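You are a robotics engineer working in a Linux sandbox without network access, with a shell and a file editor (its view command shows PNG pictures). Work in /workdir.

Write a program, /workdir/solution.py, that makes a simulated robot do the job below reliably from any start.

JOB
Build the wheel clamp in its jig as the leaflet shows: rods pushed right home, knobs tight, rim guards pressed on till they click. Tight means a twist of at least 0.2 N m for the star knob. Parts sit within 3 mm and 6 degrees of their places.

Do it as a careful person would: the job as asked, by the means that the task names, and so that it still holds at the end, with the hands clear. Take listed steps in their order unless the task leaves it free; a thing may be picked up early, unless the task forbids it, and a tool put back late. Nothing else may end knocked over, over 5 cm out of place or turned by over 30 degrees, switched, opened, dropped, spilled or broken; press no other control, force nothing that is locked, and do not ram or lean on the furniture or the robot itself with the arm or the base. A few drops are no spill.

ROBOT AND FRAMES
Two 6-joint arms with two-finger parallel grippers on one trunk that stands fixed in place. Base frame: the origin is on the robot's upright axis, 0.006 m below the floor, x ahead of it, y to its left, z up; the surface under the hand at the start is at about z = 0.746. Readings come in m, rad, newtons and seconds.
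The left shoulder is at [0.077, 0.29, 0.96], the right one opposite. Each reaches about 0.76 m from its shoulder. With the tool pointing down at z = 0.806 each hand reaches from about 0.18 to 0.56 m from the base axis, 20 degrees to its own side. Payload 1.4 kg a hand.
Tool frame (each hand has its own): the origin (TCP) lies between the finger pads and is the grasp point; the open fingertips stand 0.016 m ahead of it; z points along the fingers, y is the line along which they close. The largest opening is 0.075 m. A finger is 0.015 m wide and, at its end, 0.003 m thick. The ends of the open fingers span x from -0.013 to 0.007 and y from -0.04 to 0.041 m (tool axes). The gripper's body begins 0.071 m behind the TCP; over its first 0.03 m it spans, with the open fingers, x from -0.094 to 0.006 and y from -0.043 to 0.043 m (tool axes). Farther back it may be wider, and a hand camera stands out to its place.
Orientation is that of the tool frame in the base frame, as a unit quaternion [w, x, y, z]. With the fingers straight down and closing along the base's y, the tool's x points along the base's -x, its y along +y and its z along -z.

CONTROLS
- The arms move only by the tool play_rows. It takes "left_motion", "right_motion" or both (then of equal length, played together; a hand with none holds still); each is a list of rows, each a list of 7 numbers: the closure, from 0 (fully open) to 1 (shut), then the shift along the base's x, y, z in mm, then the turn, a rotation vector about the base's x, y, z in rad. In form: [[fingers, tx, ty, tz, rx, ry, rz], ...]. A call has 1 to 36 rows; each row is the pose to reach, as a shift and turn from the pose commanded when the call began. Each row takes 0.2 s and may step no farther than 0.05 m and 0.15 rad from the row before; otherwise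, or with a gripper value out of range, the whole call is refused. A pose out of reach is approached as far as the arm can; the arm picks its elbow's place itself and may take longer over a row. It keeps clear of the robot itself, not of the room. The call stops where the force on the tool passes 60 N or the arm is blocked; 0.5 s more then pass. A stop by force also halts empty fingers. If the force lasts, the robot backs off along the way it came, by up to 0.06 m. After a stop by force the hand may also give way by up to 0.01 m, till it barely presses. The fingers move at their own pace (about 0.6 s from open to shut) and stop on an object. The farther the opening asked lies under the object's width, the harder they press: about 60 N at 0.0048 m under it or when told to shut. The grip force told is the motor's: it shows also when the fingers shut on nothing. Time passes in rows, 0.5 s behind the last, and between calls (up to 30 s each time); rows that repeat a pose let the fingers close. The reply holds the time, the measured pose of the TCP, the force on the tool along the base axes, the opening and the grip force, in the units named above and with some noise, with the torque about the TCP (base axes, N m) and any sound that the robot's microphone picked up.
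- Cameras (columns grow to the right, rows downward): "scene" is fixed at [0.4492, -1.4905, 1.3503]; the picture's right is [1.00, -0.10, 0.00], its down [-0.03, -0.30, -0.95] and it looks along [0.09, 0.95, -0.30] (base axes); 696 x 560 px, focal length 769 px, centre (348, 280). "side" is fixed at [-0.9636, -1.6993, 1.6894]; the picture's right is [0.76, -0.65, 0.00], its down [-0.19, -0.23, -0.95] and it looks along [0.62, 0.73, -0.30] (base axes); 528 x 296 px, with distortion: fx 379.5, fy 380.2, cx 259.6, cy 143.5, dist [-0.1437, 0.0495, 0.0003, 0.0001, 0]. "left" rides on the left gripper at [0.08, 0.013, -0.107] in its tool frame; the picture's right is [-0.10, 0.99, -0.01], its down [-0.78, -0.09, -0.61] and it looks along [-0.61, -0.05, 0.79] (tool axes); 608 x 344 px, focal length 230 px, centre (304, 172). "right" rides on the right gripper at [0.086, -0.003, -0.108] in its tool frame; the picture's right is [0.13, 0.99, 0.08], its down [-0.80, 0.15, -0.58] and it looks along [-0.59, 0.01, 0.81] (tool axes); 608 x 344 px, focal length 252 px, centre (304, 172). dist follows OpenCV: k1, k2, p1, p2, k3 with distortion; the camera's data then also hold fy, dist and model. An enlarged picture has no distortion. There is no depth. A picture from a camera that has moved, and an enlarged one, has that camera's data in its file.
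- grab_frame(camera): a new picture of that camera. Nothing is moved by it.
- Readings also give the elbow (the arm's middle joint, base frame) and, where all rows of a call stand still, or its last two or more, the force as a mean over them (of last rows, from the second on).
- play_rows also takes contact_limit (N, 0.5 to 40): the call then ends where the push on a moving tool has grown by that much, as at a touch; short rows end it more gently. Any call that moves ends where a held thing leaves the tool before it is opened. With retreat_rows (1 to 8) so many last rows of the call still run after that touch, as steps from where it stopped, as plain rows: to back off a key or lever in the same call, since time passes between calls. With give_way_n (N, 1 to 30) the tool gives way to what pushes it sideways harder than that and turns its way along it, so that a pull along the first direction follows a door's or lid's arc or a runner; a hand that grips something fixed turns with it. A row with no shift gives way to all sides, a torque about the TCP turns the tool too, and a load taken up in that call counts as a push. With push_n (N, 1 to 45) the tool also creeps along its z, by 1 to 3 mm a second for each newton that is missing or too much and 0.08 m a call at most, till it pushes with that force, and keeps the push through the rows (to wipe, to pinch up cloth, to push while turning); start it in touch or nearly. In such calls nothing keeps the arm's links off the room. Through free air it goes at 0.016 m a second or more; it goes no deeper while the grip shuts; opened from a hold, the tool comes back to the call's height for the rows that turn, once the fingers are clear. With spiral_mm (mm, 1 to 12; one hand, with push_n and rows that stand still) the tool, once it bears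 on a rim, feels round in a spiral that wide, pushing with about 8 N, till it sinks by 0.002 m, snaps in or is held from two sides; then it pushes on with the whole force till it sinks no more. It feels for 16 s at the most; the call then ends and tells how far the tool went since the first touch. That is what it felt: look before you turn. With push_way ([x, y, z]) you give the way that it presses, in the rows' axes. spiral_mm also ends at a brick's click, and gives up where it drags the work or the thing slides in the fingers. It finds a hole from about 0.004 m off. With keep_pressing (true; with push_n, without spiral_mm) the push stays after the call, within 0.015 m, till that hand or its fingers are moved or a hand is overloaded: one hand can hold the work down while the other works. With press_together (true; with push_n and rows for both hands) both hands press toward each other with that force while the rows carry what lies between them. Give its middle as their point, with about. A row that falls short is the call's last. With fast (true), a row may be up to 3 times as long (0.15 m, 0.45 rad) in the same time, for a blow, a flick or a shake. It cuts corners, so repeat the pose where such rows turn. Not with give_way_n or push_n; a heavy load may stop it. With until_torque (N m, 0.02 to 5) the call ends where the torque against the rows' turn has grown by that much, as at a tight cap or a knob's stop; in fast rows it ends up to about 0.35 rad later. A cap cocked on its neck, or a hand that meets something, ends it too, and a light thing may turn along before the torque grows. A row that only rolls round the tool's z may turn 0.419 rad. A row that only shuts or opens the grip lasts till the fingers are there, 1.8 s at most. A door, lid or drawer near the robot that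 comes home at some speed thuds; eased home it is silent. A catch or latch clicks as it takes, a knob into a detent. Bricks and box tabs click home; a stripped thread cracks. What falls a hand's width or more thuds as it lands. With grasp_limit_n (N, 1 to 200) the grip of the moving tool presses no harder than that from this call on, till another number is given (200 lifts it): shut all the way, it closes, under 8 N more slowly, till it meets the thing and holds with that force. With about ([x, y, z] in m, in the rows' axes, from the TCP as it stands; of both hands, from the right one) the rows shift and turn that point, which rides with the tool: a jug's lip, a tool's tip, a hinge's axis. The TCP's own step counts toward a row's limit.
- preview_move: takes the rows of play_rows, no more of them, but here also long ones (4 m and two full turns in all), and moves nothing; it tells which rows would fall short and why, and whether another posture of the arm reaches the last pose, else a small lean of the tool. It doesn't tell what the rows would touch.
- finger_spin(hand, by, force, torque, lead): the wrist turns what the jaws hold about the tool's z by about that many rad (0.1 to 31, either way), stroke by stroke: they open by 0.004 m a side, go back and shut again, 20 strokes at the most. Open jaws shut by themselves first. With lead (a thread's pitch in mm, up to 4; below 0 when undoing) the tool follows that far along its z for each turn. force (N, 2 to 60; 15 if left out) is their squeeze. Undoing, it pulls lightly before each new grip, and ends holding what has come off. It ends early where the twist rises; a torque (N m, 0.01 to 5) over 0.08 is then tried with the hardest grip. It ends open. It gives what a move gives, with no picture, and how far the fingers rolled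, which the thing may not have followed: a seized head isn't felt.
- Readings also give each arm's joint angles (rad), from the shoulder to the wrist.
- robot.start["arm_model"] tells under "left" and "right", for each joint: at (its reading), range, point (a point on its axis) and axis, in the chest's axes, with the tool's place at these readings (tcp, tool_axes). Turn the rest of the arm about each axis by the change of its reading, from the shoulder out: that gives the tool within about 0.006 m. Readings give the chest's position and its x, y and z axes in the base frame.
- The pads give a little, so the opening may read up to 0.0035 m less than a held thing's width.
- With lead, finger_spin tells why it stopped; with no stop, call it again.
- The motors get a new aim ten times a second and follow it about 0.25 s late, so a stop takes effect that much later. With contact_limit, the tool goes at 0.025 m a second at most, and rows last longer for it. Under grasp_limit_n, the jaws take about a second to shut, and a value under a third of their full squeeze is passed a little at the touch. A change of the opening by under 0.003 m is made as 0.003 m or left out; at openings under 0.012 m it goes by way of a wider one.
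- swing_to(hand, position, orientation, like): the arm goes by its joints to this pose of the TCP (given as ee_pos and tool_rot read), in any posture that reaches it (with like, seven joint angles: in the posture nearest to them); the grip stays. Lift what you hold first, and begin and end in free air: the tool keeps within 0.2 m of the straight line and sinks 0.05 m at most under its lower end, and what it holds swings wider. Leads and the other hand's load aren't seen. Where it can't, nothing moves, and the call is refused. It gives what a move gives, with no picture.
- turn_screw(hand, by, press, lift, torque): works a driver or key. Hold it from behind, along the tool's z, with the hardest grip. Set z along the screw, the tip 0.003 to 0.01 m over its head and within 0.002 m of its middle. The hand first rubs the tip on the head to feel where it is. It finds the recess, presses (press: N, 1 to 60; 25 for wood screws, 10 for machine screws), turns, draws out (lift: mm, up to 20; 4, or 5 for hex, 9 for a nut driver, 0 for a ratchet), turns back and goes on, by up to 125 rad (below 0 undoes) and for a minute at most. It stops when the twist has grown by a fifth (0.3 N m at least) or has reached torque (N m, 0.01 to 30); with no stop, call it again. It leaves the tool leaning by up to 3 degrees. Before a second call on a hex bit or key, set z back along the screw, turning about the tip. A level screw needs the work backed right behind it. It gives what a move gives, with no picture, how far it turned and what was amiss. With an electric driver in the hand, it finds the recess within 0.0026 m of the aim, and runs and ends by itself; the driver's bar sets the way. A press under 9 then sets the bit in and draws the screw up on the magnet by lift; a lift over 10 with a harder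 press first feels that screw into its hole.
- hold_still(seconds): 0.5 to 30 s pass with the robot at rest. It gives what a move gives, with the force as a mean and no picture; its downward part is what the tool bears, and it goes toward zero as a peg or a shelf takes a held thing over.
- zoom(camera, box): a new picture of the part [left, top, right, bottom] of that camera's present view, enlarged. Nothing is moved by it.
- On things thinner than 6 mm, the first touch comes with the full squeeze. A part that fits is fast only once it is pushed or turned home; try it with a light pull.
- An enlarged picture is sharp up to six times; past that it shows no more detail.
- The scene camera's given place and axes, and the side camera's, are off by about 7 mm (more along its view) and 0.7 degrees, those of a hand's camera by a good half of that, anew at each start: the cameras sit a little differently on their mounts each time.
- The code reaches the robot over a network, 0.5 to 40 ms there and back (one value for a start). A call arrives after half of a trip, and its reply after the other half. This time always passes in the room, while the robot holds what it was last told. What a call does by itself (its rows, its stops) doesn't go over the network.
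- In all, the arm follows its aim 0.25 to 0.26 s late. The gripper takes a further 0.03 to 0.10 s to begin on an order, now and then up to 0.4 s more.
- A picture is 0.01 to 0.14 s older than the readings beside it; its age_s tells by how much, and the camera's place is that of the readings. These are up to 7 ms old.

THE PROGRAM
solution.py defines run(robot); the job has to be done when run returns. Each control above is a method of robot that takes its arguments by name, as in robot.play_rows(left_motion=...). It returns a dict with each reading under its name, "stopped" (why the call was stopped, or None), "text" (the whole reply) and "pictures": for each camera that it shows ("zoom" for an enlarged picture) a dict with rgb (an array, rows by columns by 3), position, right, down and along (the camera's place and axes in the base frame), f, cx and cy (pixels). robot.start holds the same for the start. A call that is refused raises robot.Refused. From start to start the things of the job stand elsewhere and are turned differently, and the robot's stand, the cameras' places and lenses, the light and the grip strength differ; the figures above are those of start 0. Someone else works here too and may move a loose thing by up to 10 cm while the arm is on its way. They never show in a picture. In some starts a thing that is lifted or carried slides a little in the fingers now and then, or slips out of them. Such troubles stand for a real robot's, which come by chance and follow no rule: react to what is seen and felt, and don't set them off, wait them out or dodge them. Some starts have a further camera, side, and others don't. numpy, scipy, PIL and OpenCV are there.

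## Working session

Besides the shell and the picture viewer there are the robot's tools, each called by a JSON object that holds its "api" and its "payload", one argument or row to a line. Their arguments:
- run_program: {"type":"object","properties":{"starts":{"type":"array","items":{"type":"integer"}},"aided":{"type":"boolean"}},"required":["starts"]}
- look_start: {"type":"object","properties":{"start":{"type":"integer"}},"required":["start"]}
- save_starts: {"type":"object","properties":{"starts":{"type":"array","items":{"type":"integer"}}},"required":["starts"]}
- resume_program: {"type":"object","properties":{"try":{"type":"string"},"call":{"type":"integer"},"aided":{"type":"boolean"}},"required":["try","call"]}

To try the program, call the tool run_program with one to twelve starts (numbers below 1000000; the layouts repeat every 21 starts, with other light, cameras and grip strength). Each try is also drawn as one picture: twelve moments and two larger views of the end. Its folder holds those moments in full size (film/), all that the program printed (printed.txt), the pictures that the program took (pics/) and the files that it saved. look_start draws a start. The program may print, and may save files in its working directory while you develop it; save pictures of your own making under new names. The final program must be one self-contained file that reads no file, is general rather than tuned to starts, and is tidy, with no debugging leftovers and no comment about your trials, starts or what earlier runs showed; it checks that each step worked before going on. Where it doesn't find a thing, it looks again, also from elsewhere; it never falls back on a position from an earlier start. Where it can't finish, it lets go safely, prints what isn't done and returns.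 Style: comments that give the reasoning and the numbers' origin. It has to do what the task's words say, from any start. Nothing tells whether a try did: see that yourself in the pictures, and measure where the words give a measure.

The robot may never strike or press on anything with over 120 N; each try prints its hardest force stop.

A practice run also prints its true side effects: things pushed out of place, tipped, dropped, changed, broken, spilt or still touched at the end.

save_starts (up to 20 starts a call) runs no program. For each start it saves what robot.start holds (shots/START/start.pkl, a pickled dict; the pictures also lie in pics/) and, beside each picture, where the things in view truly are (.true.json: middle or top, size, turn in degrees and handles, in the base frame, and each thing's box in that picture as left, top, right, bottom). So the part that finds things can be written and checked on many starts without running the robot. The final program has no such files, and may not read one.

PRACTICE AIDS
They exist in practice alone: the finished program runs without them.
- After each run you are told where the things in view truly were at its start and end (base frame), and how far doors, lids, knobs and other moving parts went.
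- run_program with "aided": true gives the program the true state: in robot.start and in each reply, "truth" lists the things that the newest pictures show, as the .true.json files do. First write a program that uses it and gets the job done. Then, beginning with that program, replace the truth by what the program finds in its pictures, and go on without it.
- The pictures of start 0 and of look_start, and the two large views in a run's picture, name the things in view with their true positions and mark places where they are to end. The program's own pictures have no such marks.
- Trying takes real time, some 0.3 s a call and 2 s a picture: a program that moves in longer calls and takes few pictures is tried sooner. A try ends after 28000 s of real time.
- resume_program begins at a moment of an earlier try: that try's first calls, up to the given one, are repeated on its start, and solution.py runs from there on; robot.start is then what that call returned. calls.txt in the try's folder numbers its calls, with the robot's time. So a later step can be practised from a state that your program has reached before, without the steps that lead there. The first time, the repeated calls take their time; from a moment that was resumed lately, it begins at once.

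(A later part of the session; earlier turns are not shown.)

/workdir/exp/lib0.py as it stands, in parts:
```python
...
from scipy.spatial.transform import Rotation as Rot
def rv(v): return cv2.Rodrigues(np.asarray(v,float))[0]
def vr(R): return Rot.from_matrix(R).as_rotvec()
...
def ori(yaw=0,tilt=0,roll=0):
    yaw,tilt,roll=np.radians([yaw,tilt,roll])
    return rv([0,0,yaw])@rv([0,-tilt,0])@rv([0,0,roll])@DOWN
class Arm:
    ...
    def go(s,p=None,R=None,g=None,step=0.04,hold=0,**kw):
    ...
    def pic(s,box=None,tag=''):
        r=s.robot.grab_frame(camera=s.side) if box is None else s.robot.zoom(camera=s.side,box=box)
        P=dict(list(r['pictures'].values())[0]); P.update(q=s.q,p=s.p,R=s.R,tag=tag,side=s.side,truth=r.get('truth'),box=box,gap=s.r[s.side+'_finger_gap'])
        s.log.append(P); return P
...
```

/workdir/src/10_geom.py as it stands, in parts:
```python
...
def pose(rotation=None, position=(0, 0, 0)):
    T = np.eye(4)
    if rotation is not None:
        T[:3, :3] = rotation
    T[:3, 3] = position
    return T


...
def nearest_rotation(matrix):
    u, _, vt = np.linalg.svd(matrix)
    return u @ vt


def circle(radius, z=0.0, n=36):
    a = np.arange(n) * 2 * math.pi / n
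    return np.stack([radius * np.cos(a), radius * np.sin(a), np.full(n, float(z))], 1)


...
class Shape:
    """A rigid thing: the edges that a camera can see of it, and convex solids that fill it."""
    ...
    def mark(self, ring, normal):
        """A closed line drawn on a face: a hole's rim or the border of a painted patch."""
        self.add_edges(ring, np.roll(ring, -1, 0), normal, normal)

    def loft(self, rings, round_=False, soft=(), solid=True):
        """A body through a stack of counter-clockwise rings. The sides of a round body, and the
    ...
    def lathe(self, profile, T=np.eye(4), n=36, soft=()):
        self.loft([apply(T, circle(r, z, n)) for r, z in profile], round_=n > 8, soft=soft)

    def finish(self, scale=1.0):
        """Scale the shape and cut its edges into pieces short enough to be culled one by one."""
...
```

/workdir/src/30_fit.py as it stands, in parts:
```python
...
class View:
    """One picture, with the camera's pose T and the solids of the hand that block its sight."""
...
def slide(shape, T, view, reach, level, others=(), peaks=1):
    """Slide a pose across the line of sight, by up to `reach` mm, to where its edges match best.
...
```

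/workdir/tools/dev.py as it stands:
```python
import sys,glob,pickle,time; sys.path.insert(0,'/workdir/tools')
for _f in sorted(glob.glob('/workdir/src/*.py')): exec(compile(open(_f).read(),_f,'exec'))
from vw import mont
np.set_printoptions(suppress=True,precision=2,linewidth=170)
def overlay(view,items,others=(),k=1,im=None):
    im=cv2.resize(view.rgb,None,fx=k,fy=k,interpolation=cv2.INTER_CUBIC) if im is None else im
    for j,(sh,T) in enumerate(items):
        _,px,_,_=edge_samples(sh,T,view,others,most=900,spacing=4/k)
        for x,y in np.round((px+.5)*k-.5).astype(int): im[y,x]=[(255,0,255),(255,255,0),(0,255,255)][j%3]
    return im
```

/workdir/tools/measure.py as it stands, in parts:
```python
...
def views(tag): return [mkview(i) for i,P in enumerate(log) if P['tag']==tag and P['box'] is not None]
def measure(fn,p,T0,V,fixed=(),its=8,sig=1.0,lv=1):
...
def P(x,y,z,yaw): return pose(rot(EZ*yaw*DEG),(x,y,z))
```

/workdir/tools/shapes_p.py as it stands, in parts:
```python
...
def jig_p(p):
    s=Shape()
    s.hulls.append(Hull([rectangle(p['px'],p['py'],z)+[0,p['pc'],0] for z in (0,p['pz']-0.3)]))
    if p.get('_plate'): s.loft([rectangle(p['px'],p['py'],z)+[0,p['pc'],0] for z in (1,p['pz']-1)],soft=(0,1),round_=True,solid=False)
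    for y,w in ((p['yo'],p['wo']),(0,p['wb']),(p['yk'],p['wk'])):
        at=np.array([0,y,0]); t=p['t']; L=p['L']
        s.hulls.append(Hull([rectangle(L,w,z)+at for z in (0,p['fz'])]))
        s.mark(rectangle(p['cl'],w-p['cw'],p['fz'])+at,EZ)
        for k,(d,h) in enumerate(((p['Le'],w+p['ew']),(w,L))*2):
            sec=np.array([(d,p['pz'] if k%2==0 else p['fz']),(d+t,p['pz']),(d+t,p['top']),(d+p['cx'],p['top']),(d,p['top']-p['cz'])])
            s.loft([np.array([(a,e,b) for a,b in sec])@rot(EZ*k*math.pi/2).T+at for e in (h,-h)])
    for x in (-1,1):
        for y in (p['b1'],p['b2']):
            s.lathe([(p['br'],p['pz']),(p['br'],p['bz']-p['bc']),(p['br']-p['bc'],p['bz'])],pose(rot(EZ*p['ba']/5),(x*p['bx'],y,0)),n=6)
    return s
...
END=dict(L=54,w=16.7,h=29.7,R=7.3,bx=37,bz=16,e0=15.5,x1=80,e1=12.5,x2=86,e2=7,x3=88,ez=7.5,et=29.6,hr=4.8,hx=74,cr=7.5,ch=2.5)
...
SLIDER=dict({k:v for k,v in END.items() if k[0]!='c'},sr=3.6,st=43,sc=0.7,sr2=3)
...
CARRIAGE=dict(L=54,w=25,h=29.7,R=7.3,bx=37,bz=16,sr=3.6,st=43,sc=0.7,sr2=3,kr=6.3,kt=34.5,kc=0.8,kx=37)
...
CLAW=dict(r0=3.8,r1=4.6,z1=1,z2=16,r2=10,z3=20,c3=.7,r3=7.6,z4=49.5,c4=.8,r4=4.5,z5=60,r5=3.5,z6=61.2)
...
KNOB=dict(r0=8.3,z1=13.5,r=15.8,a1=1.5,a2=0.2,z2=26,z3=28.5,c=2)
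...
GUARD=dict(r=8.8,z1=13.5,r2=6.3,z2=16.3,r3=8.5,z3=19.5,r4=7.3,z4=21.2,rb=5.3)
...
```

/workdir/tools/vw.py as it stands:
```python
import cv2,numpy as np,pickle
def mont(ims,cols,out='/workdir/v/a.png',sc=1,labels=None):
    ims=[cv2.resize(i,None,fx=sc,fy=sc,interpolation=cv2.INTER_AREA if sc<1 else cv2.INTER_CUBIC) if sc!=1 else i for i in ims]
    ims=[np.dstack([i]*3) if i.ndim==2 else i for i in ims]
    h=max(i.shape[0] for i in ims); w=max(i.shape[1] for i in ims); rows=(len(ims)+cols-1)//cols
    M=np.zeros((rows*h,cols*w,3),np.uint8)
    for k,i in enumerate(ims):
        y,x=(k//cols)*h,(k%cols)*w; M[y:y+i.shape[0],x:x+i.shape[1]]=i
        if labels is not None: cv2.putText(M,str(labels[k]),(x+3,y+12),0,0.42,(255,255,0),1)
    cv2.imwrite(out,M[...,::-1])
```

View /workdir/v/a.png

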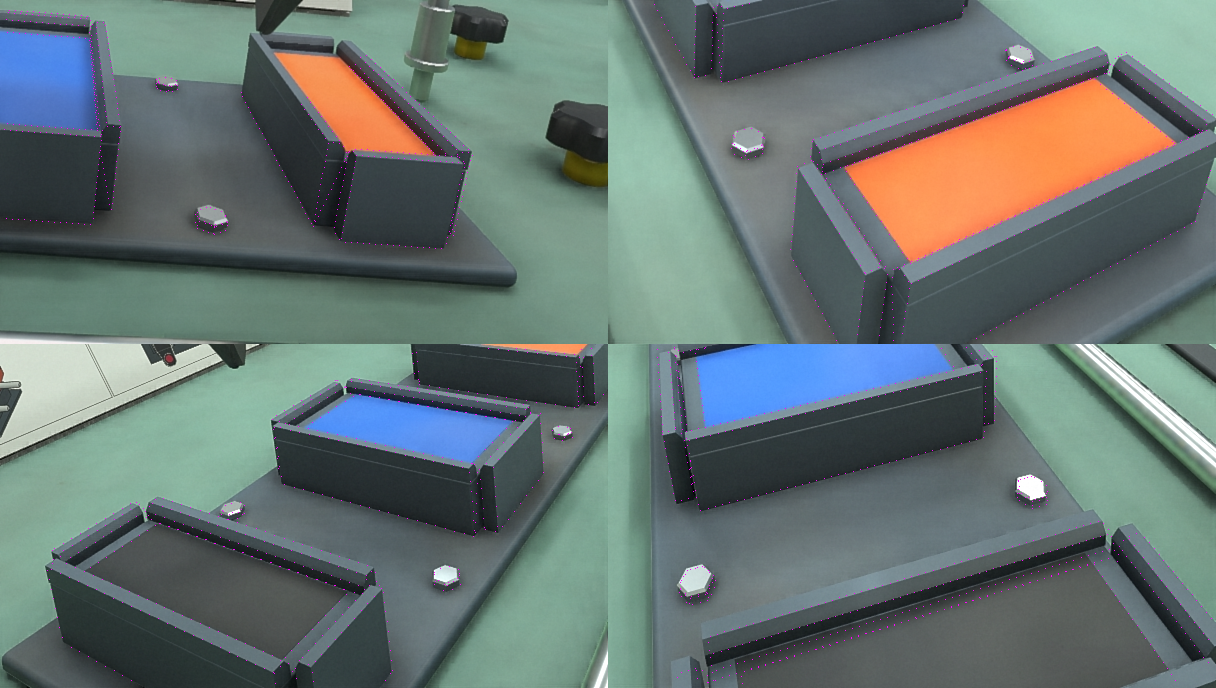

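```bash
cd /workdir/tools; sed -i "s/s.mark(rectangle(p\['cl'\],w-p\['cw'\],p\['fz'\])+at,EZ)/s.mark(rectangle(p['cl'],w-p['cw'],p['fz']+p['cdz'])+at,EZ)/" shapes_p.py; cat >> shapes_p.py <<'E'
JIG=dict(px=66.00, py=155.00, pc=1.00, pz=5.16, yo=-121.93, yk=122.18, wo=17.10, wb=25.53, wk=17.17, t=6.34, L=53.00, Le=54.22, fz=30.3, cdz=0.1, cl=46.64, cw=0.8, ew=-0.06, top=35.48, cx=2.07, cz=2.3, b1=-63.88, b2=60.91, bx=55.99, br=5.45, bz=8.34, bc=0.35, ba=0.03)
E
python3 - <<'E'
from measure import *
p,ims,_=measure(jig_p,JIG,P(543.4,83.5,746.2,4.7),views('jig'),fixed=('px','py','pc','top'),lv=0)
q,ims2,_=measure(jig_p,dict(p,_plate=1,px=68,py=155,pc=-1.5),P(543.4,83.5,746.2,4.7),views('jig'),fixed=[k for k in p if k not in('px','py','pc')],lv=2)
out=[cv2.resize(ims[23][130:302,300:604],None,fx=2,fy=2,interpolation=0),ims2[0]]
for fn,p0,T,tag in ((end_p,END,P(624,329,746,100),'end'),(carriage_p,CARRIAGE,P(361,375,746,-129+90),'carriage'),(slider_p,SLIDER,P(468,470,746,91),'slider')):
    if tag=='end': T=P(624,329,746,190)
    p,ims,_=measure(fn,p0,T,views(tag),lv=2,its=9); out+= [ims[2],ims[4]]
mont(out,2)
E
```

```text
jig_p score 0.65 px=66.00, py=155.00, pc=1.00, pz=5.22, yo=-121.76, yk=121.96, wo=17.16, wb=25.59, wk=17.23, t=6.26, L=52.94, Le=54.20, fz=29.24, cdz=0.43, cl=46.58, cw=0.35, ew=-0.13, top=35.48, cx=1.98, cz=2.77, b1=-63.81, b2=61.05, bx=55.87, br=5.43, bz=8.32, bc=0.35, ba=0.09, 
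 at [543.22  83.37 746.28] [-0.28  0.08  4.7 ] sd [0.57 0.71 0.42 0.15 0.16 0.11]
jig_p score 0.64 px=65.96, py=157.64, pc=-0.20, pz=5.22, yo=-121.76, yk=121.96, wo=17.16, wb=25.59, wk=17.23, t=6.26, L=52.94, Le=54.20, fz=29.24, cdz=0.43, cl=46.58, cw=0.35, ew=-0.13, top=35.48, cx=1.98, cz=2.77, b1=-63.81, b2=61.05, bx=55.87, br=5.43, bz=8.32, bc=0.35, ba=0.09, _plate=1.00, 
 at [542.9   83.35 746.36] [-0.28  0.1   4.7 ] sd [0.91 0.8  0.43 0.16 0.28 0.27]
end_p score 0.59 L=53.11, w=16.48, h=29.19, R=7.14, bx=37.40, bz=15.04, e0=15.38, x1=82.53, e1=11.93, x2=88.91, e2=5.54, x3=89.20, ez=-0.23, et=28.85, hr=4.92, hx=73.20, cr=8.36, ch=2.67, 
 at [620.91 339.66 742.61] [  -0.37    0.55 -169.08] sd [0.92 0.99 0.74 0.66 0.29 0.14]
carriage_p score 0.68 L=53.69, w=25.12, h=28.57, R=6.95, bx=37.28, bz=15.33, sr=2.89, st=42.59, sc=0.35, sr2=2.82, kr=5.69, kt=36.99, kc=0.35, kx=42.06, 
 at [356.32 378.5  743.53] [ -0.09   0.16 -38.37] sd [0.26 1.2  0.44 0.29 0.26 0.16]
slider_p score 0.65 L=53.27, w=16.78, h=28.47, R=14.75, bx=45.03, bz=14.17, e0=15.77, x1=82.26, e1=12.11, x2=88.72, e2=5.64, x3=88.73, ez=9.24, et=28.14, hr=4.99, hx=72.88, sr=3.05, st=43.52, sc=1.79, sr2=-2.27, 
 at [462.55 476.72 743.12] [-0.23  0.42 92.29] sd [0.36 1.04 0.55 0.11 0.25 0.1 ]
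```

View /workdir/v/a.png

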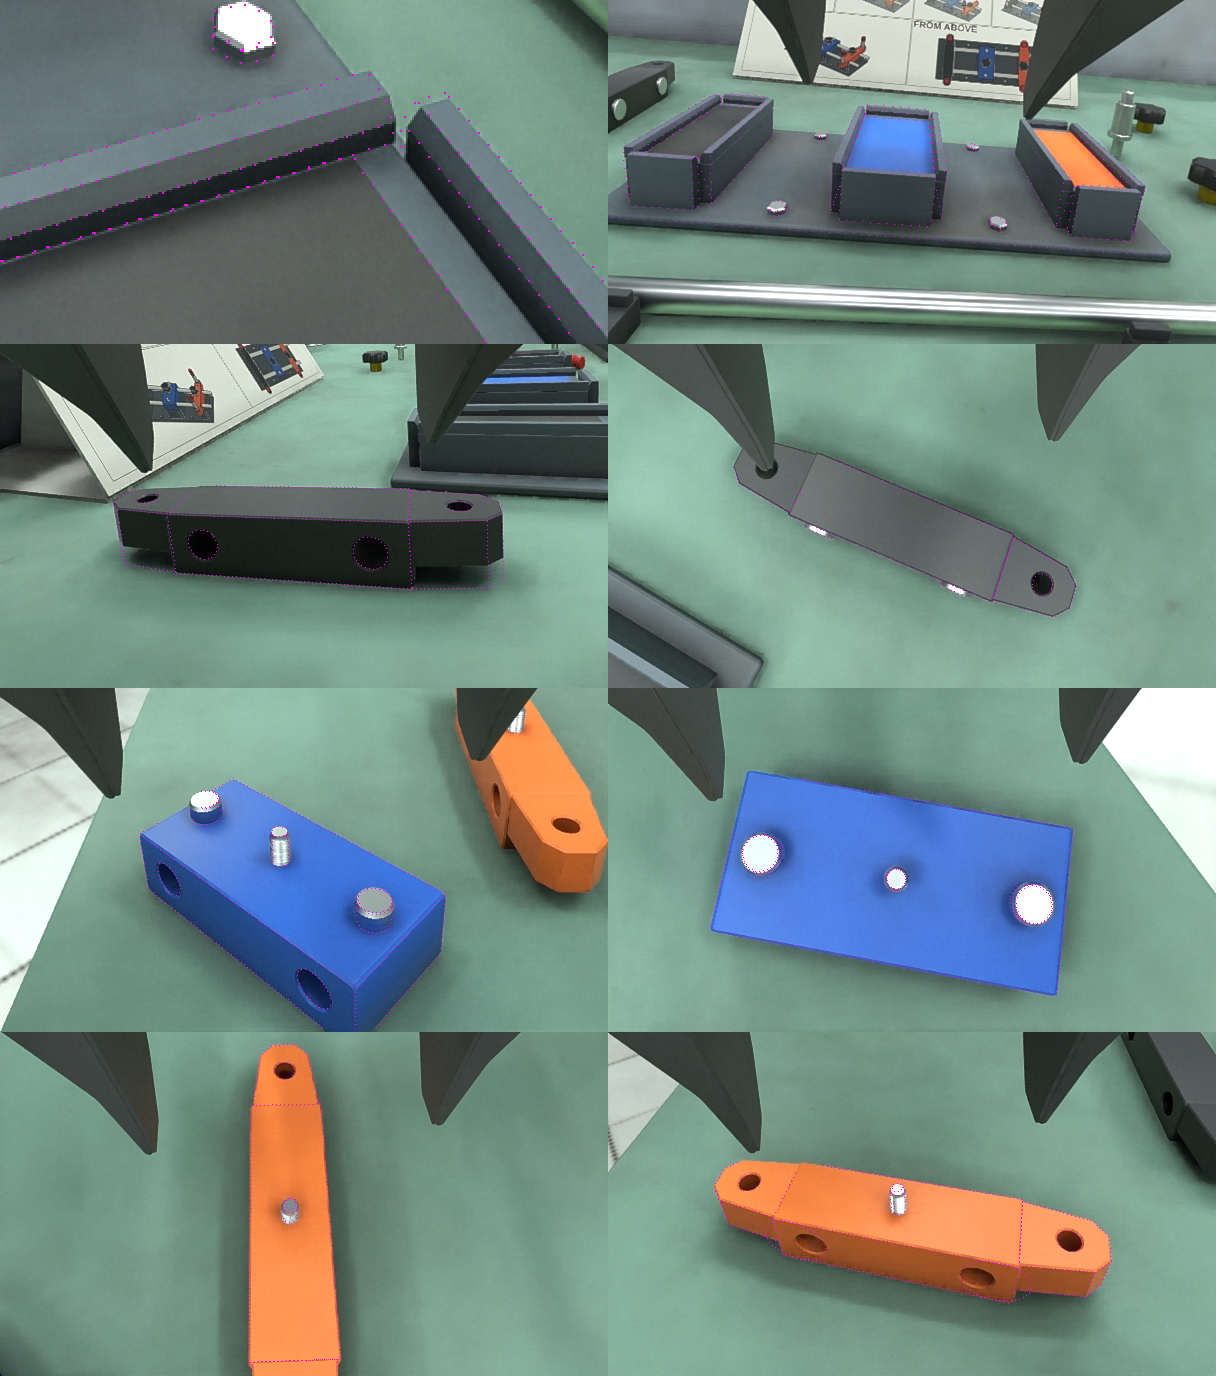

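```bash
cd /workdir/tools; cat >> shapes_p.py <<'E'
JIG=dict(px=66.00, py=155.00, pc=1.00, pz=5.22, yo=-121.76, yk=121.96, wo=17.16, wb=25.59, wk=17.23, t=6.26, L=52.94, Le=54.20, fz=29.24, cdz=0.43, cl=46.58, cw=0.35, ew=-0.13, top=35.48, cx=1.98, cz=2.77, b1=-63.81, b2=61.05, bx=55.87, br=5.43, bz=8.32, bc=0.35, ba=0.0)
END=dict(L=53.5, w=16.6, h=29.19, R=7.14, bx=37.40, bz=15.04, e0=15.6, x1=82, e1=11.93, x2=88.3, e2=5.54, x3=88.31, ez=9, et=29, hr=4.92, hx=73.20, cr=8.36, ch=2.67)
SLIDER=dict({k:v for k,v in END.items() if k[0]!='c'},sr=3.3,st=43,sc=0.6,sr2=2.7)
CARRIAGE=dict(L=53.69, w=25.12, h=29, R=6.95, bx=37.28, bz=15.33, sr=3.3, st=42.59, sc=0.6, sr2=2.7, kr=6.2, kt=36.99, kc=0.7, kx=42.06)
E
python3 - <<'E'
from measure import *
out=[]
for fn,p0,T,tag in ((end_p,END,P(621,339,743,191),'end'),(carriage_p,CARRIAGE,P(356,378,743,-38.4),'carriage'),(slider_p,SLIDER,P(462,476,743,92.3),'slider')):
    p,ims,_=measure(fn,p0,T,views(tag),lv=0,its=9)
for fn,p0,T,tag in ((claw_p,CLAW,P(495,-303,746,0),'claw'),(knob_p,KNOB,P(569,-150,746,-154),'knob'),(guard_p,GUARD,None,'guard')):
    V=views(tag)
    if T is None:
        sh=fn(p0).finish(); c=[]
        for y in range(0,360,5):
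            T=P(480,-153,755,y)@pose(rot(EY*math.pi/2))@pose(None,(0,0,-10.5)); c.append((sum(slide(sh,T,v,10,2)[0][0] for v in V),y,T))
        _,y,T=max(c); print(y)
    p,ims,_=measure(fn,p0,T,V,lv=1,its=10,sig=0.7); out+=[i[:,130:480] for i in ims]
mont(out,4)
E
```

```text
end_p score 0.61 L=53.04, w=16.49, h=29.14, R=7.11, bx=37.39, bz=14.99, e0=15.49, x1=82.30, e1=11.97, x2=88.83, e2=5.55, x3=88.97, ez=9.49, et=28.79, hr=4.93, hx=73.12, cr=8.36, ch=2.66, 
 at [620.92 339.91 742.61] [  -0.3     0.64 -169.12] sd [0.81 0.99 0.7  0.68 0.25 0.12]
carriage_p score 0.68 L=53.67, w=25.10, h=28.57, R=6.95, bx=37.27, bz=15.33, sr=2.89, st=42.59, sc=0.35, sr2=2.82, kr=5.69, kt=36.99, kc=0.35, kx=42.04, 
 at [356.28 378.45 743.59] [ -0.09   0.16 -38.37] sd [0.24 1.2  0.43 0.3  0.25 0.16]
slider_p score 0.68 L=53.37, w=16.80, h=28.63, R=6.89, bx=37.29, bz=15.37, e0=15.79, x1=82.38, e1=12.15, x2=88.87, e2=5.67, x3=88.90, ez=9.28, et=28.30, hr=5.00, hx=73.00, sr=3.03, st=41.94, sc=0.35, sr2=2.83, 
 at [462.82 476.78 742.6 ] [-0.28  0.34 92.3 ] sd [0.31 1.02 0.53 0.14 0.25 0.1 ]
claw_p score 0.61 r0=6.05, r1=4.59, z1=-2.85, z2=20.66, r2=9.88, z3=20.42, c3=0.35, r3=7.77, z4=47.43, c4=0.35, r4=4.67, z5=56.87, r5=3.84, z6=58.49, 
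 at [ 499.57 -304.9   747.55] [-0.27  0.92  0.68] sd [0.26 1.23 0.55 0.69 0.34 0.08]
knob_p score 0.71 r0=8.26, z1=14.44, r=16.72, a1=1.85, a2=0.01, z2=24.71, z3=27.57, c=2.31, 
 at [ 573.63 -149.72  745.53] [  -0.29   -0.15 -152.94] sd [0.22 0.39 0.49 0.1  0.11 0.06]
150
guard_p score 0.69 r=8.83, z1=13.89, r2=6.52, z2=15.76, r3=8.35, z3=19.40, r4=7.45, z4=21.42, rb=5.30, 
 at [ 493.13 -158.55  754.52] [-111.41   28.55  111.4 ] sd [0.49 0.41 0.42 0.2  0.3  0.12]
```

View /workdir/v/a.png

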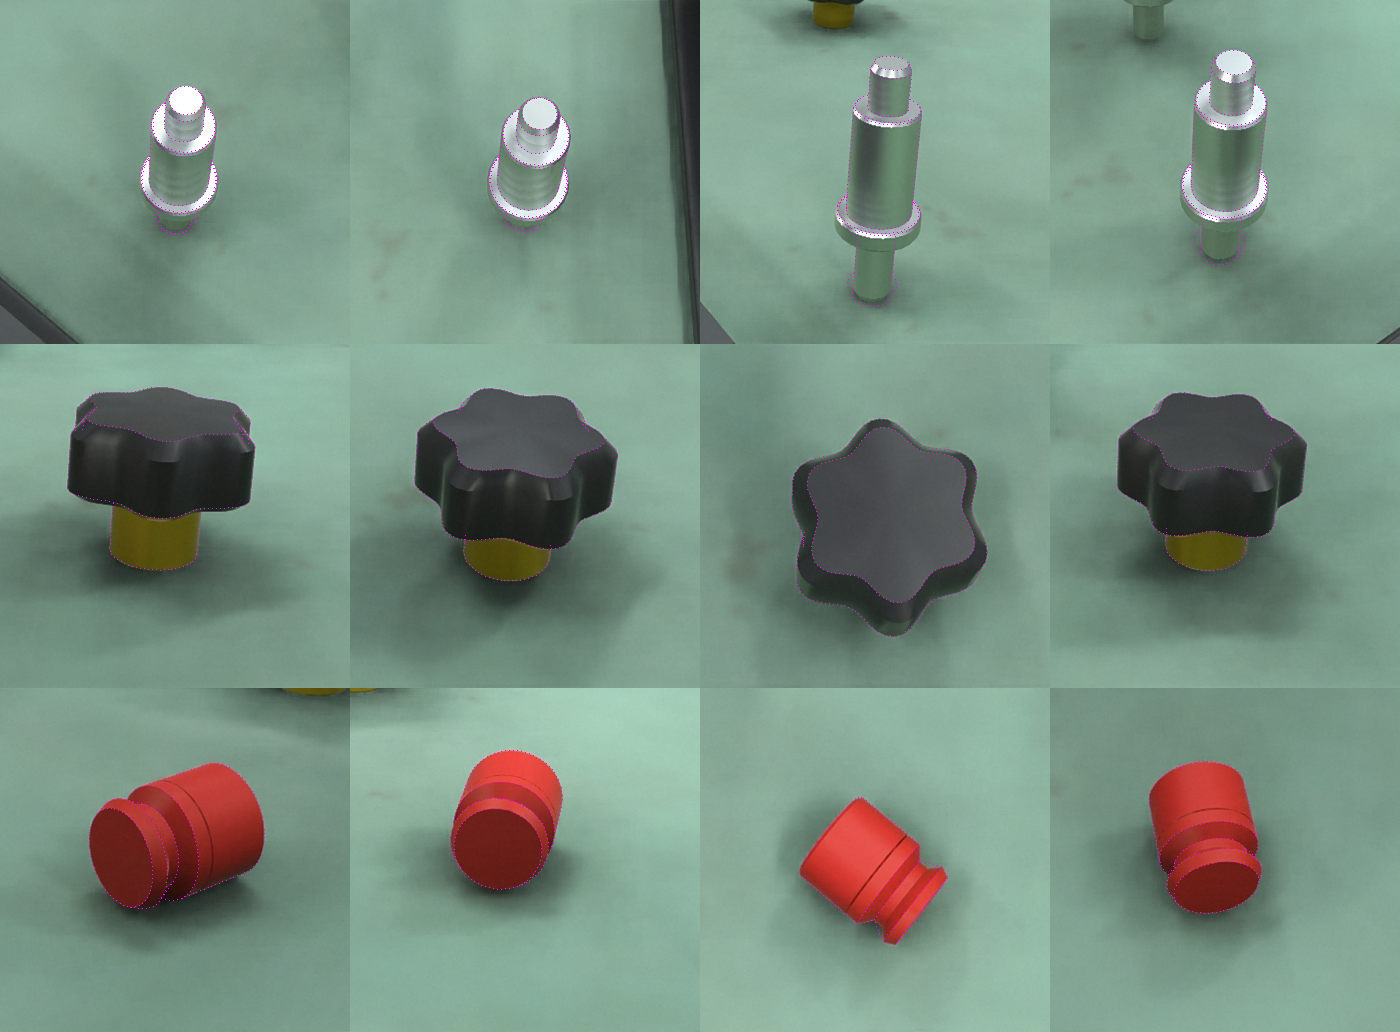

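```bash
cd /workdir/tools; cat >> shapes_p.py <<'E'
CLAW=dict(r0=3.8,r1=4.55,z1=1.2,z2=18,r2=10.3,z3=22.8,c3=.6,r3=7.9,z4=50,c4=.8,r4=4.6,z5=59.4,r5=3.8,z6=61)
def guard_p(p):
    s=Shape(); s.lathe([(p['r']-.4,0),(p['r'],.4),(p['r'],p['z1']),(p['r2'],p['z2']),(p['r2'],p['z2b']),(p['r3'],p['z3']),(p['r4'],p['z4'])],soft=(1,)); s.mark(circle(p['rb']),-EZ); return s
GUARD=dict(r=8.83, z1=13.89, r2=6.5, z2=15.9, z2b=17.2,r3=8.35, z3=19.40, r4=7.45, z4=21.42, rb=5.30)
def fing_p(p):
    s=Shape()
    for sg in (1,-1):
        rings=[]
        for z,xb,t,t2 in ((p['z0'],p['xb0'],p['t0'],p['u0']),(p['z1'],p['xb1'],p['t1'],p['u1']),(p['z2'],p['xb2'],p['t2'],p['t2']*.8)):
            xa=p['xa']+p['xs']*(16-z)/70; y=p.get('_gap',75)/2+p['y0']+p['ys']*(16-z)/70
            r=np.array([(xa,y,z),(xa,y+t,z),(xb,y+t2,z),(xb,y,z)])*[1,sg,1]; rings.append(r[::sg])
        s.loft(rings,soft=(0,1))
    return s
FING=dict(z0=-52,z1=-14,z2=16,xb0=-80,xb1=-42,xb2=-5,t0=24,t1=8.5,t2=2.5,u0=12,u1=5,xa=5,xs=0,y0=0,ys=2)
E
python3 - <<'E'
from measure import *
out=[]
p,ims,_=measure(claw_p,CLAW,P(499.5,-305,745,0),views('claw'),lv=0,its=10,sig=0.7,fixed=('r0','z6'))
p,ims2,_=measure(guard_p,GUARD,P(484,-153,755,150)@pose(rot(EY*math.pi/2))@pose(None,(0,0,-10.5)),views('guard'),lv=0,its=10,sig=0.7)
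V=[]
for s in list(range(20))+[21,42,27,48]:
    S=pickle.load(open(f'../shots/{s}/start.pkl','rb'))
    for side in ('left','right'):
        Q=S['pictures'][side]; q=S[side+'_tool_rot']; Tt=pose(Rotation.from_quat(q[1:]+q[:1]).as_matrix(),np.array(S[side+'_ee_pos'])*1e3)
        V.append(View(Q['rgb'],Q['f'],Q['cx'],Q['cy'],inv(Tt)@pose(nearest_rotation(np.array([Q['right'],Q['down'],Q['along']]).T),Q['position']*1e3)))
E=np.array([np.r_[v.eye,v.T[:3,2],v.T[:3,0],v.f] for v in V]); print(E.min(0),E.max(0),sep='\n')
sh=fing_p(FING).finish()
mont([overlay(v,[(sh,np.eye(4))],k=2)[200:688,200:1000] for v in V[:2]]+[cv2.resize(ims[2][30:320,230:380],None,fx=1.6,fy=1.6)],2)
pickle.dump([(v.rgb,v.f,304,172,v.T) for v in V],open('../v/fv.pkl','wb'))
E
```

```text
claw_p score 0.62 r0=3.80, r1=4.55, z1=0.98, z2=17.79, r2=9.95, z3=22.54, c3=0.35, r3=7.81, z4=49.83, c4=0.35, r4=4.69, z5=59.36, r5=3.85, z6=61.00, 
 at [ 500.16 -304.56  744.23] [-0.27  0.7   0.47] sd [0.45 1.34 0.69 0.48 0.26 0.07]
guard_p score 0.68 r=8.83, z1=13.84, r2=6.57, z2=15.73, z2b=17.57, r3=8.36, z3=19.37, r4=7.45, z4=21.37, rb=5.30, 
 at [ 493.16 -158.5   754.43] [-111.42   29.06  111.77] sd [0.5  0.45 0.44 0.21 0.29 0.12]
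[  76.55  -13.17 -110.54   -0.67   -0.13    0.74   -0.19    0.98   -0.1   207.4 ]
[  89.61   14.81 -103.67   -0.54    0.13    0.84    0.2     1.      0.1   261.5 ]
```

View /workdir/v/a.png

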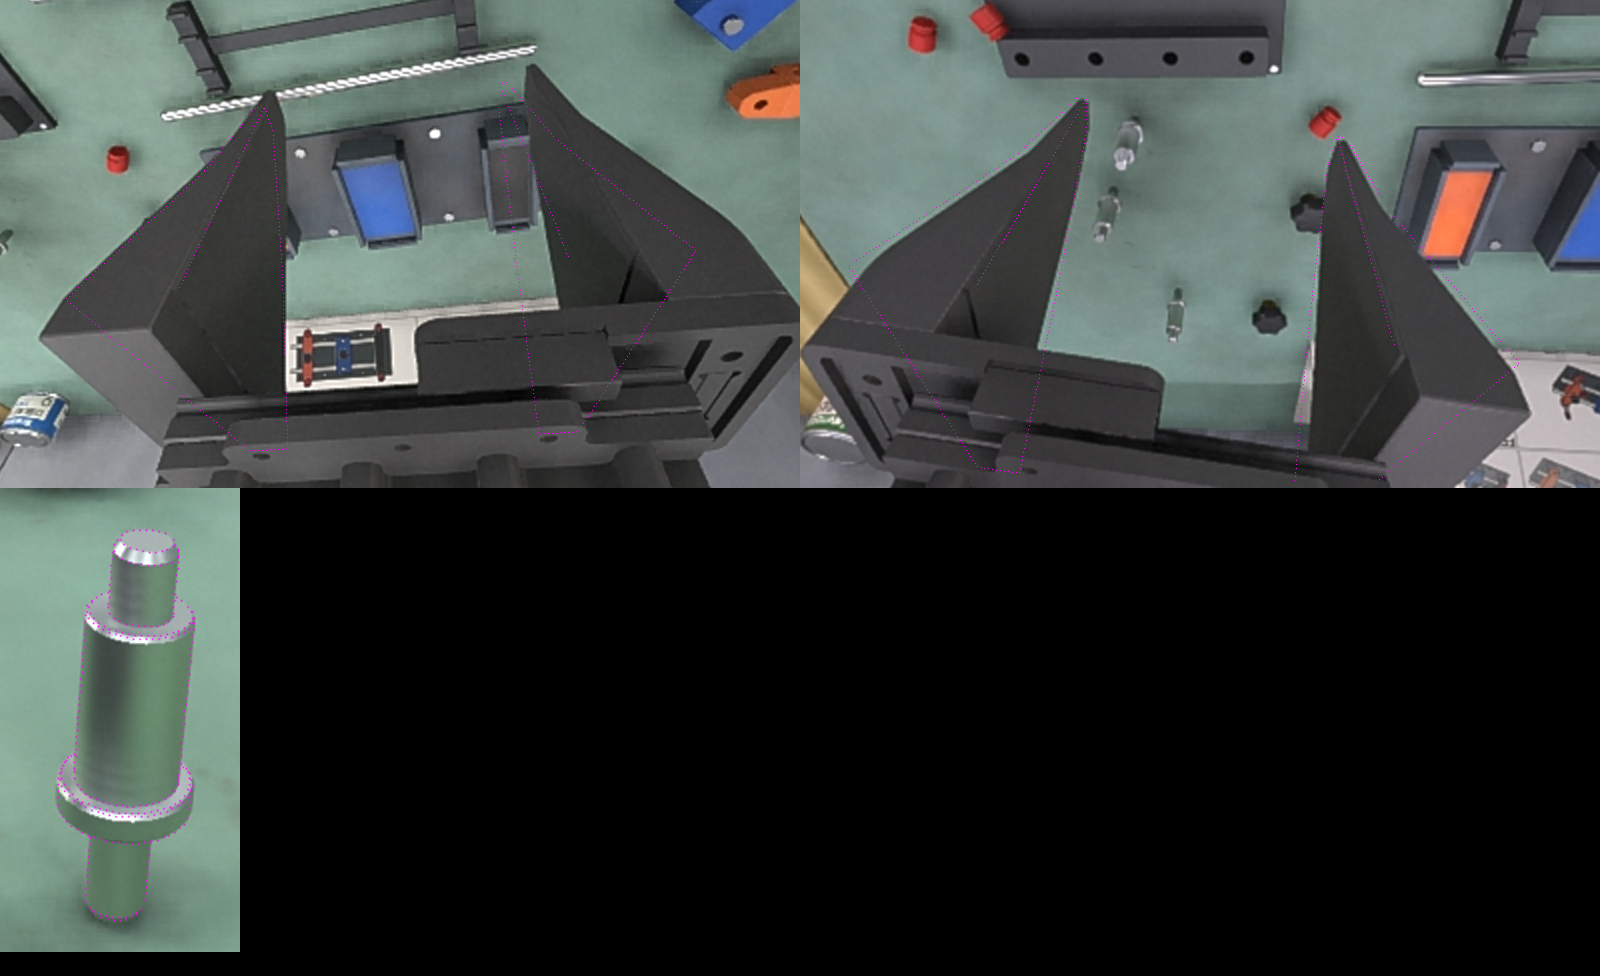

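```bash
cd /workdir
cat > exp/e4.py <<'E'
def extra(r): print('   >>',[l for l in r['text'].split('\n') if not l.startswith(('left_','right_','chest','clock')) and 'allow' not in l])
def run(robot):
    A=Arm(robot,'right'); L=Arm(robot,'left')
    L.go([0.52,0.46,0.86],ori(20,5)); A.go([0.5,-0.44,0.86],ori(-10,0))
    for a in (A,L):
        for g in (0,0.6,1):
            a.go(g=g,hold=3); print(a.r[a.side+'_finger_gap'],a.r[a.side+'_finger_force']); a.pic([120,95,490,305] if g==0 else [180,110,430,290])
    for a,p,R in ((A,[0.6,-0.44,0.785],ori(-10,25)),):
        a.go([p[0],p[1],0.86],R); a.go(p,R); a.go()
        extra(a.go(a.cp-[0,0,0.04],step=0.002,contact_limit=6))
        extra(a.go()); extra(a.go())
        a.go(a.cp+[0,0,0.02]); a.go(); a.cp=a.p.copy(); print('plain')
        a.go(a.cp-[0,0,0.014])
        for i in range(9): a.go(a.cp-[0,0,0.002])
        for i in range(2): extra(a.go(hold=5))
        a.go(a.cp+[0,0,0.02]); a.go(); print('push')
        extra(a.go(hold=10,push_n=15)); a.go(); a.go(a.cp+[0,0,0.02]); a.go(); a.cp=a.p.copy()
        a.go(a.cp-[0,0,0.014]); extra(a.go(hold=10,push_n=30,push_way=[0,0,-1])); a.go(); a.go(a.cp+[0,0,0.02]); a.go(); a.cp=a.p.copy()
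        a.go(a.cp-[0,0,0.014]); extra(a.go(hold=3,push_n=12,push_way=[0,0,-1],spiral_mm=3)); a.go(); a.go(a.cp+[0,0,0.02]); a.go()
    pickle.dump(A.log+L.log,open('log.pkl','wb'))
    print('\n'*3000)
E
sed -i 's/^def rv(v)/np.set_printoptions(suppress=True)\ndef rv(v)/' exp/lib0.py; cat exp/lib0.py exp/e4.py > solution.py
```

```text
(no output)
```

{"api": "run_program", "payload": {
  "starts": [0,21,42],
  "aided": true
}}

```text
start 0: the program ran to its end; ended at 65 s after 50 calls; force stops 0; side effects: none; picture: runs/007_start0/film.png
truly, at the start (base frame, m): end bracket middle [0.624, 0.329, 0.761], turned 100.0 degrees; head carriage middle [0.361, 0.375, 0.767], turned -129.0 degrees; sliding bracket middle [0.468, 0.47, 0.767], turned 1.0 degrees; guide rod middle [0.321, 0.015, 0.752], turned -178.0 degrees; guide rod middle [0.424, 0.062, 0.752], turned -175.0 degrees; clamp claw middle [0.492, -0.306, 0.776], turned -147.0 degrees; clamp claw middle [0.569, -0.329, 0.776], turned 156.0 degrees; clamp claw middle [0.707, -0.271, 0.776], turned 81.0 degrees; clamp claw middle [0.638, -0.112, 0.776], turned 62.0 degrees; star knob middle [0.568, -0.154, 0.76], turned -154.0 degrees; star knob middle [0.721, -0.175, 0.76], turned -150.0 degrees; rim guard middle [0.479, -0.156, 0.755], turned 150.0 degrees; rim guard middle [0.325, -0.253, 0.755], turned -50.0 degrees; rim guard middle [0.422, -0.455, 0.755], turned 158.0 degrees; rim guard middle [0.407, -0.4, 0.762], turned 31.0 degrees
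truly, at the end (base frame, m): end bracket middle [0.624, 0.329, 0.761], turned 100.0 degrees; head carriage middle [0.361, 0.375, 0.767], turned -129.0 degrees; sliding bracket middle [0.468, 0.47, 0.767], turned 1.0 degrees; guide rod middle [0.321, 0.015, 0.752], turned -178.0 degrees; guide rod middle [0.424, 0.062, 0.752], turned -175.0 degrees; clamp claw middle [0.492, -0.306, 0.776], turned -147.0 degrees; clamp claw middle [0.569, -0.329, 0.776], turned 156.0 degrees; clamp claw middle [0.707, -0.271, 0.776], turned 81.0 degrees; star knob middle [0.568, -0.154, 0.76], turned -154.0 degrees; star knob middle [0.721, -0.175, 0.76], turned -150.0 degrees; rim guard middle [0.479, -0.156, 0.755], turned 150.0 degrees; rim guard middle [0.325, -0.253, 0.755], turned -50.0 degrees; rim guard middle [0.422, -0.455, 0.755], turned 158.0 degrees; rim guard middle [0.407, -0.4, 0.762], turned 31.0 degrees; chrome polish tin middle [0.969, -0.541, 0.774], turned -75.0 degrees

start 21: the program ran to its end; ended at 65 s after 50 calls; force stops 0; side effects: none; picture: runs/007_start21/film.png
truly, at the start (base frame, m): end bracket middle [0.624, 0.329, 0.761], turned 100.0 degrees; head carriage middle [0.361, 0.375, 0.767], turned -129.0 degrees; sliding bracket middle [0.468, 0.47, 0.767], turned 1.0 degrees; guide rod middle [0.321, 0.015, 0.752], turned -178.0 degrees; guide rod middle [0.424, 0.062, 0.752], turned -175.0 degrees; clamp claw middle [0.492, -0.306, 0.776], turned -147.0 degrees; clamp claw middle [0.569, -0.329, 0.776], turned 156.0 degrees; clamp claw middle [0.707, -0.271, 0.776], turned 81.0 degrees; clamp claw middle [0.638, -0.112, 0.776], turned 62.0 degrees; star knob middle [0.568, -0.154, 0.76], turned -154.0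 degrees; star knob middle [0.721, -0.175, 0.76], turned -150.0 degrees; rim guard middle [0.479, -0.156, 0.755], turned 150.0 degrees; rim guard middle [0.325, -0.253, 0.755], turned -50.0 degrees; rim guard middle [0.422, -0.455, 0.755], turned 158.0 degrees; rim guard middle [0.407, -0.4, 0.762], turned 31.0 degrees
truly, at the end (base frame, m): end bracket middle [0.624, 0.329, 0.761], turned 100.0 degrees; head carriage middle [0.361, 0.375, 0.767], turned -129.0 degrees; sliding bracket middle [0.468, 0.47, 0.767], turned 1.0 degrees; guide rod middle [0.321, 0.015, 0.752], turned -178.0 degrees; guide rod middle [0.424, 0.062, 0.752], turned -175.0 degrees; clamp claw middle [0.492, -0.306, 0.776], turned -147.0 degrees; clamp claw middle [0.569, -0.329, 0.776], turned 156.0 degrees; clamp claw middle [0.707, -0.271, 0.776], turned 81.0 degrees; clamp claw middle [0.638, -0.112, 0.776], turned 62.0 degrees; star knob middle [0.568, -0.154, 0.76], turned -154.0 degrees; star knob middle [0.721, -0.175, 0.76], turned -150.0 degrees; rim guard middle [0.479, -0.156, 0.755], turned 150.0 degrees; rim guard middle [0.325, -0.253, 0.755], turned -50.0 degrees; rim guard middle [0.422, -0.455, 0.755], turned 158.0 degrees; rim guard middle [0.407, -0.4, 0.762], turned 31.0 degrees; chrome polish tin middle [0.969, -0.541, 0.774], turned -75.0 degrees

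start 42: the program ran to its end; ended at 65 s after 50 calls; force stops 0; side effects: none; picture: runs/007_start42/film.png
truly, at the start (base frame, m): end bracket middle [0.624, 0.329, 0.761], turned 100.0 degrees; head carriage middle [0.361, 0.375, 0.767], turned -129.0 degrees; sliding bracket middle [0.468, 0.47, 0.767], turned 1.0 degrees; guide rod middle [0.321, 0.015, 0.752], turned -178.0 degrees; guide rod middle [0.424, 0.062, 0.752], turned -175.0 degrees; clamp claw middle [0.492, -0.306, 0.776], turned -147.0 degrees; clamp claw middle [0.569, -0.329, 0.776], turned 156.0 degrees; clamp claw middle [0.707, -0.271, 0.776], turned 81.0 degrees; clamp claw middle [0.638, -0.112, 0.776], turned 62.0 degrees; star knob middle [0.568, -0.154, 0.76], turned -154.0 degrees; star knob middle [0.721, -0.175, 0.76], turned -150.0 degrees; rim guard middle [0.479, -0.156, 0.755], turned 150.0 degrees; rim guard middle [0.325, -0.253, 0.755], turned -50.0 degrees; rim guard middle [0.422, -0.455, 0.755], turned 158.0 degrees; rim guard middle [0.407, -0.4, 0.762], turned 31.0 degrees
truly, at the end (base frame, m): end bracket middle [0.624, 0.329, 0.761], turned 100.0 degrees; head carriage middle [0.361, 0.375, 0.767], turned -129.0 degrees; sliding bracket middle [0.468, 0.47, 0.767], turned 1.0 degrees; guide rod middle [0.321, 0.015, 0.752], turned -178.0 degrees; guide rod middle [0.424, 0.062, 0.752], turned -175.0 degrees; clamp claw middle [0.492, -0.306, 0.776], turned -147.0 degrees; clamp claw middle [0.569, -0.329, 0.776], turned 156.0 degrees; clamp claw middle [0.707, -0.271, 0.776], turned 81.0 degrees; clamp claw middle [0.638, -0.112, 0.776], turned 62.0 degrees; star knob middle [0.568, -0.154, 0.76], turned -154.0 degrees;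 star knob middle [0.721, -0.175, 0.76], turned -150.0 degrees; rim guard middle [0.479, -0.156, 0.755], turned 150.0 degrees; rim guard middle [0.325, -0.253, 0.755], turned -50.0 degrees; rim guard middle [0.422, -0.455, 0.755], turned 158.0 degrees; rim guard middle [0.407, -0.4, 0.762], turned 31.0 degrees; chrome polish tin middle [0.969, -0.541, 0.774], turned -75.0 degrees
```

```bash
cd /workdir; ls runs; sed 's/ q \[[^]]*\]//; s/\[\] .*s$//; s/  */ /g; s/^right//' runs/007_start21/printed.txt | grep . | tail -n +3
```

```text
002_start0
004_start0
005_start0
005_start5
005_start6
006_start0
007_start0
007_start21
007_start42
 t6.2 cmd [ 500. -440. 860.] err [ 1.6 -3.4 1.6] [-0.14 -0.33 0.24] F [-5.5 2.2 -0.8] None 
0.075 0.1
 t8.2 cmd [ 500. -440. 860.] err [ 1.6 -3.4 2.2] [-0.13 -0.22 0.36] F [-5. 2.1 -0.7] None 
0.0304 0.0
 t9.8 cmd [ 500. -440. 860.] err [-0.4 -2.6 -1.4] [-0.1 0.12 0.24] F [ 5. -1.5 -0.1] None 
0.0 41.1
left t11.2 cmd [520. 460. 860.] err [ 2.8 -0.3 1.9] [0.16 0.02 0.06] F [-3.7 -2.4 -0.2] None 
0.075 0.1
left t12.8 cmd [520. 460. 860.] err [ 1.7 -1.2 -0.2] [-0.01 0.34 0.06] F [3.5 1.2 0.4] None 
0.0306 0.1
left t14.4 cmd [520. 460. 860.] err [ 1.3 -1. -0.4] [-0.24 0.3 0.05] F [ 4. 0.9 -0.6] None 
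0.0 45.5
 t15.7 cmd [ 600. -440. 860.] err [-1.1 -0.7 -2.1] [-0.31 0.36 0.41] F [ 6.9 -2.8 0.6] None 
 t16.7 cmd [ 600. -440. 785.] err [ 0.5 -2.5 3.1] [-0.33 -0.12 0.3 ] F [ 0.9 -0.1 0.9] None 
 t17.4 cmd [ 600. -440. 785.] err [ 0.4 -2.4 3.1] [-0.33 -0.12 0.3 ] F [ 0.8 -0.8 1.2] None 
 t19.0 cmd [ 600. -440. 745.] err [ 0. -0.7 35.3] [-0.45 0.01 0.38] F [-5.9 1.5 1.1] stopped in row 5 (right hand): the force on the tool changed by as much as was asked; the commanded pose now lies on the row's line, as far along as the tool got 
 >> ["stopped in row 5 (right hand): the force on the tool changed by as much as was asked; the commanded pose now lies on the row's line, as far along as the tool got"]
 t19.8 cmd [ 600. -440. 745.] err [-1.3 -0.3 34. ] [-0.15 0.09 0.1 ] F [-3.3 0.7 -0.6] None 
 >> []
 t20.5 cmd [ 600. -440. 745.] err [-0.3 -0.1 34.7] [-0.15 0.09 0.1 ] F [-1.8 0. -0.5] None 
 >> []
 t21.3 cmd [ 600. -440. 765.] err [-0.5 -1.5 31.5] [-0.12 0.09 -0.02] F [-1.4 0.8 -1.8] None 
 t22.0 cmd [ 600. -440. 765.] err [-0.5 -1.5 31.6] [-0.12 0.09 -0.02] F [-0.3 -0.4 -0.6] None 
plain
 t22.8 cmd [ 599.5 -441.5 782.6] err [-0.7 1. 6. ] [-0.13 -0.05 -0.02] F [ 0.3 -0.6 1.4] None 
 t23.5 cmd [ 599.5 -441.5 780.6] err [-1.2 1.2 4.7] [-0.15 0.09 0.1 ] F [-5. 2.3 0.9] None 
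 t24.2 cmd [ 599.5 -441.5 778.6] err [-0.6 1.1 5.7] [-0.13 -0.05 -0.02] F [-0.8 -0.1 0.7] None 
 t25.0 cmd [ 599.5 -441.5 776.6] err [-0.5 0.5 5. ] [-0.13 -0.02 -0.01] F [ 0.7 -0.6 1.3] None 
 t25.7 cmd [ 599.5 -441.5 774.6] err [-0.3 1.2 5.4] [-0.16 -0.04 0.09] F [-0.6 -0.3 0.7] None 
 t26.5 cmd [ 599.5 -441.5 772.6] err [-0.9 1.6 4.9] [-0.15 0.09 0.1 ] F [-2.8 1.7 0.4] None 
 t27.2 cmd [ 599.5 -441.5 770.6] err [-0.5 1.2 5.6] [-0.16 -0.04 0.09] F [-0.4 0.2 0.5] None 
 t27.9 cmd [ 599.5 -441.5 768.6] err [-0.3 2. 5.8] [-0.16 -0.04 0.09] F [-0.5 -0.4 1.5] None 
 t28.7 cmd [ 599.5 -441.5 766.6] err [-0.6 2. 5.8] [-0.16 -0.04 0.09] F [0.3 0. 1. ] None 
 t29.4 cmd [ 599.5 -441.5 764.6] err [-0.6 1.6 5.3] [-0.15 0.09 0.1 ] F [ 0.3 -0.5 0.3] None 
 t31.2 cmd [ 599.5 -441.5 764.6] err [-0.6 1.6 5.3] [-0.15 0.09 0.1 ] F [0.4 0.5 0.7] None 
 >> []
 t32.9 cmd [ 599.5 -441.5 764.6] err [-0.6 1.6 5.3] [-0.15 0.09 0.1 ] F [-0.7 -0.8 0.9] None 
 >> []
 t33.6 cmd [ 599.5 -441.5 784.6] err [-0.1 2.2 0.6] [-0.15 0.09 0.1 ] F [ 1.4 -0.5 -0.9] None 
 t34.4 cmd [ 599.5 -441.5 784.6] err [-0.2 2.1 0.4] [-0.15 0.09 0.1 ] F [-0.1 0.2 -2.4] None 
push
 t37.1 cmd [ 599.5 -441.5 784.6] err [ 11.8 0.3 -24.1] [0.15 1.24 0.25] F [-7.3 1.5 15.3] None 
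 >> []
 t37.9 cmd [ 599.5 -441.5 784.6] err [ 11.8 0.3 -24.1] [0.15 1.24 0.25] F [-7.9 0.5 15.5] None 
 t38.6 cmd [ 599.5 -441.5 804.6] err [ 16.1 0.3 -36.2] [-0.15 0.32 0.2 ] F [ 2.6 -1.3 -1.2] None 
 t39.4 cmd [ 599.5 -441.5 804.6] err [ 16.1 0.3 -36.3] [-0.15 0.32 0.2 ] F [ 0.9 -0.9 -1.3] None 
 t40.1 cmd [ 615.6 -441.2 754.3] err [ 1.6 -0.6 8.1] [-0.18 -0.02 0.21] F [-1.2 0. 8.2] None 
 t42.8 cmd [ 615.6 -441.2 754.3] err [-0.1 -0.1 2.3] [0.06 0.19 0.25] F [-7.7 1.4 30.4] None 
 >> []
 t43.6 cmd [ 615.6 -441.2 754.3] err [-0.1 -0.1 2.3] [0.06 0.19 0.25] F [-8.1 0.8 29.7] None 
 t44.3 cmd [ 615.6 -441.2 774.3] err [ 1.2 -0.3 -12.3] [-0.09 -0.27 0.23] F [ 0.9 -0.9 8.9] None 
 t45.1 cmd [ 615.6 -441.2 774.3] err [ 1.3 -0.3 -12.2] [-0.09 -0.27 0.23] F [ 1.1 -0.8 10.6] None 
 t45.8 cmd [ 616.9 -441.5 748.1] err [-0.6 -0.1 10.7] [-0.08 -0.16 0.23] F [-4.8 0.1 23.2] None 
 t62.5 cmd [ 616.9 -441.5 748.1] err [ 0. 0.4 13.2] [-0.35 -0.39 -0.77] F [-8.3 -0.2 9.7] None 
 >> ['the right tool went since the first touch: [0.0002, 0.0001, 0.0]']
 t63.3 cmd [ 616.9 -441.5 748.1] err [ 0. 0.4 13.3] [-0.35 -0.39 -0.77] F [-7.9 1.4 10. ] None 
 t64.0 cmd [ 616.9 -441.5 768.1] err [-3.2 1. 1.3] [-0.25 0.33 -0.4 ] F [ 0.7 -0.5 -1.2] None 
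 t64.8 cmd [ 616.9 -441.5 768.1] err [-3.2 0.9 1.1] [-0.25 0.33 -0.4 ] F [ 0.6 0.4 -2.4] None 
```

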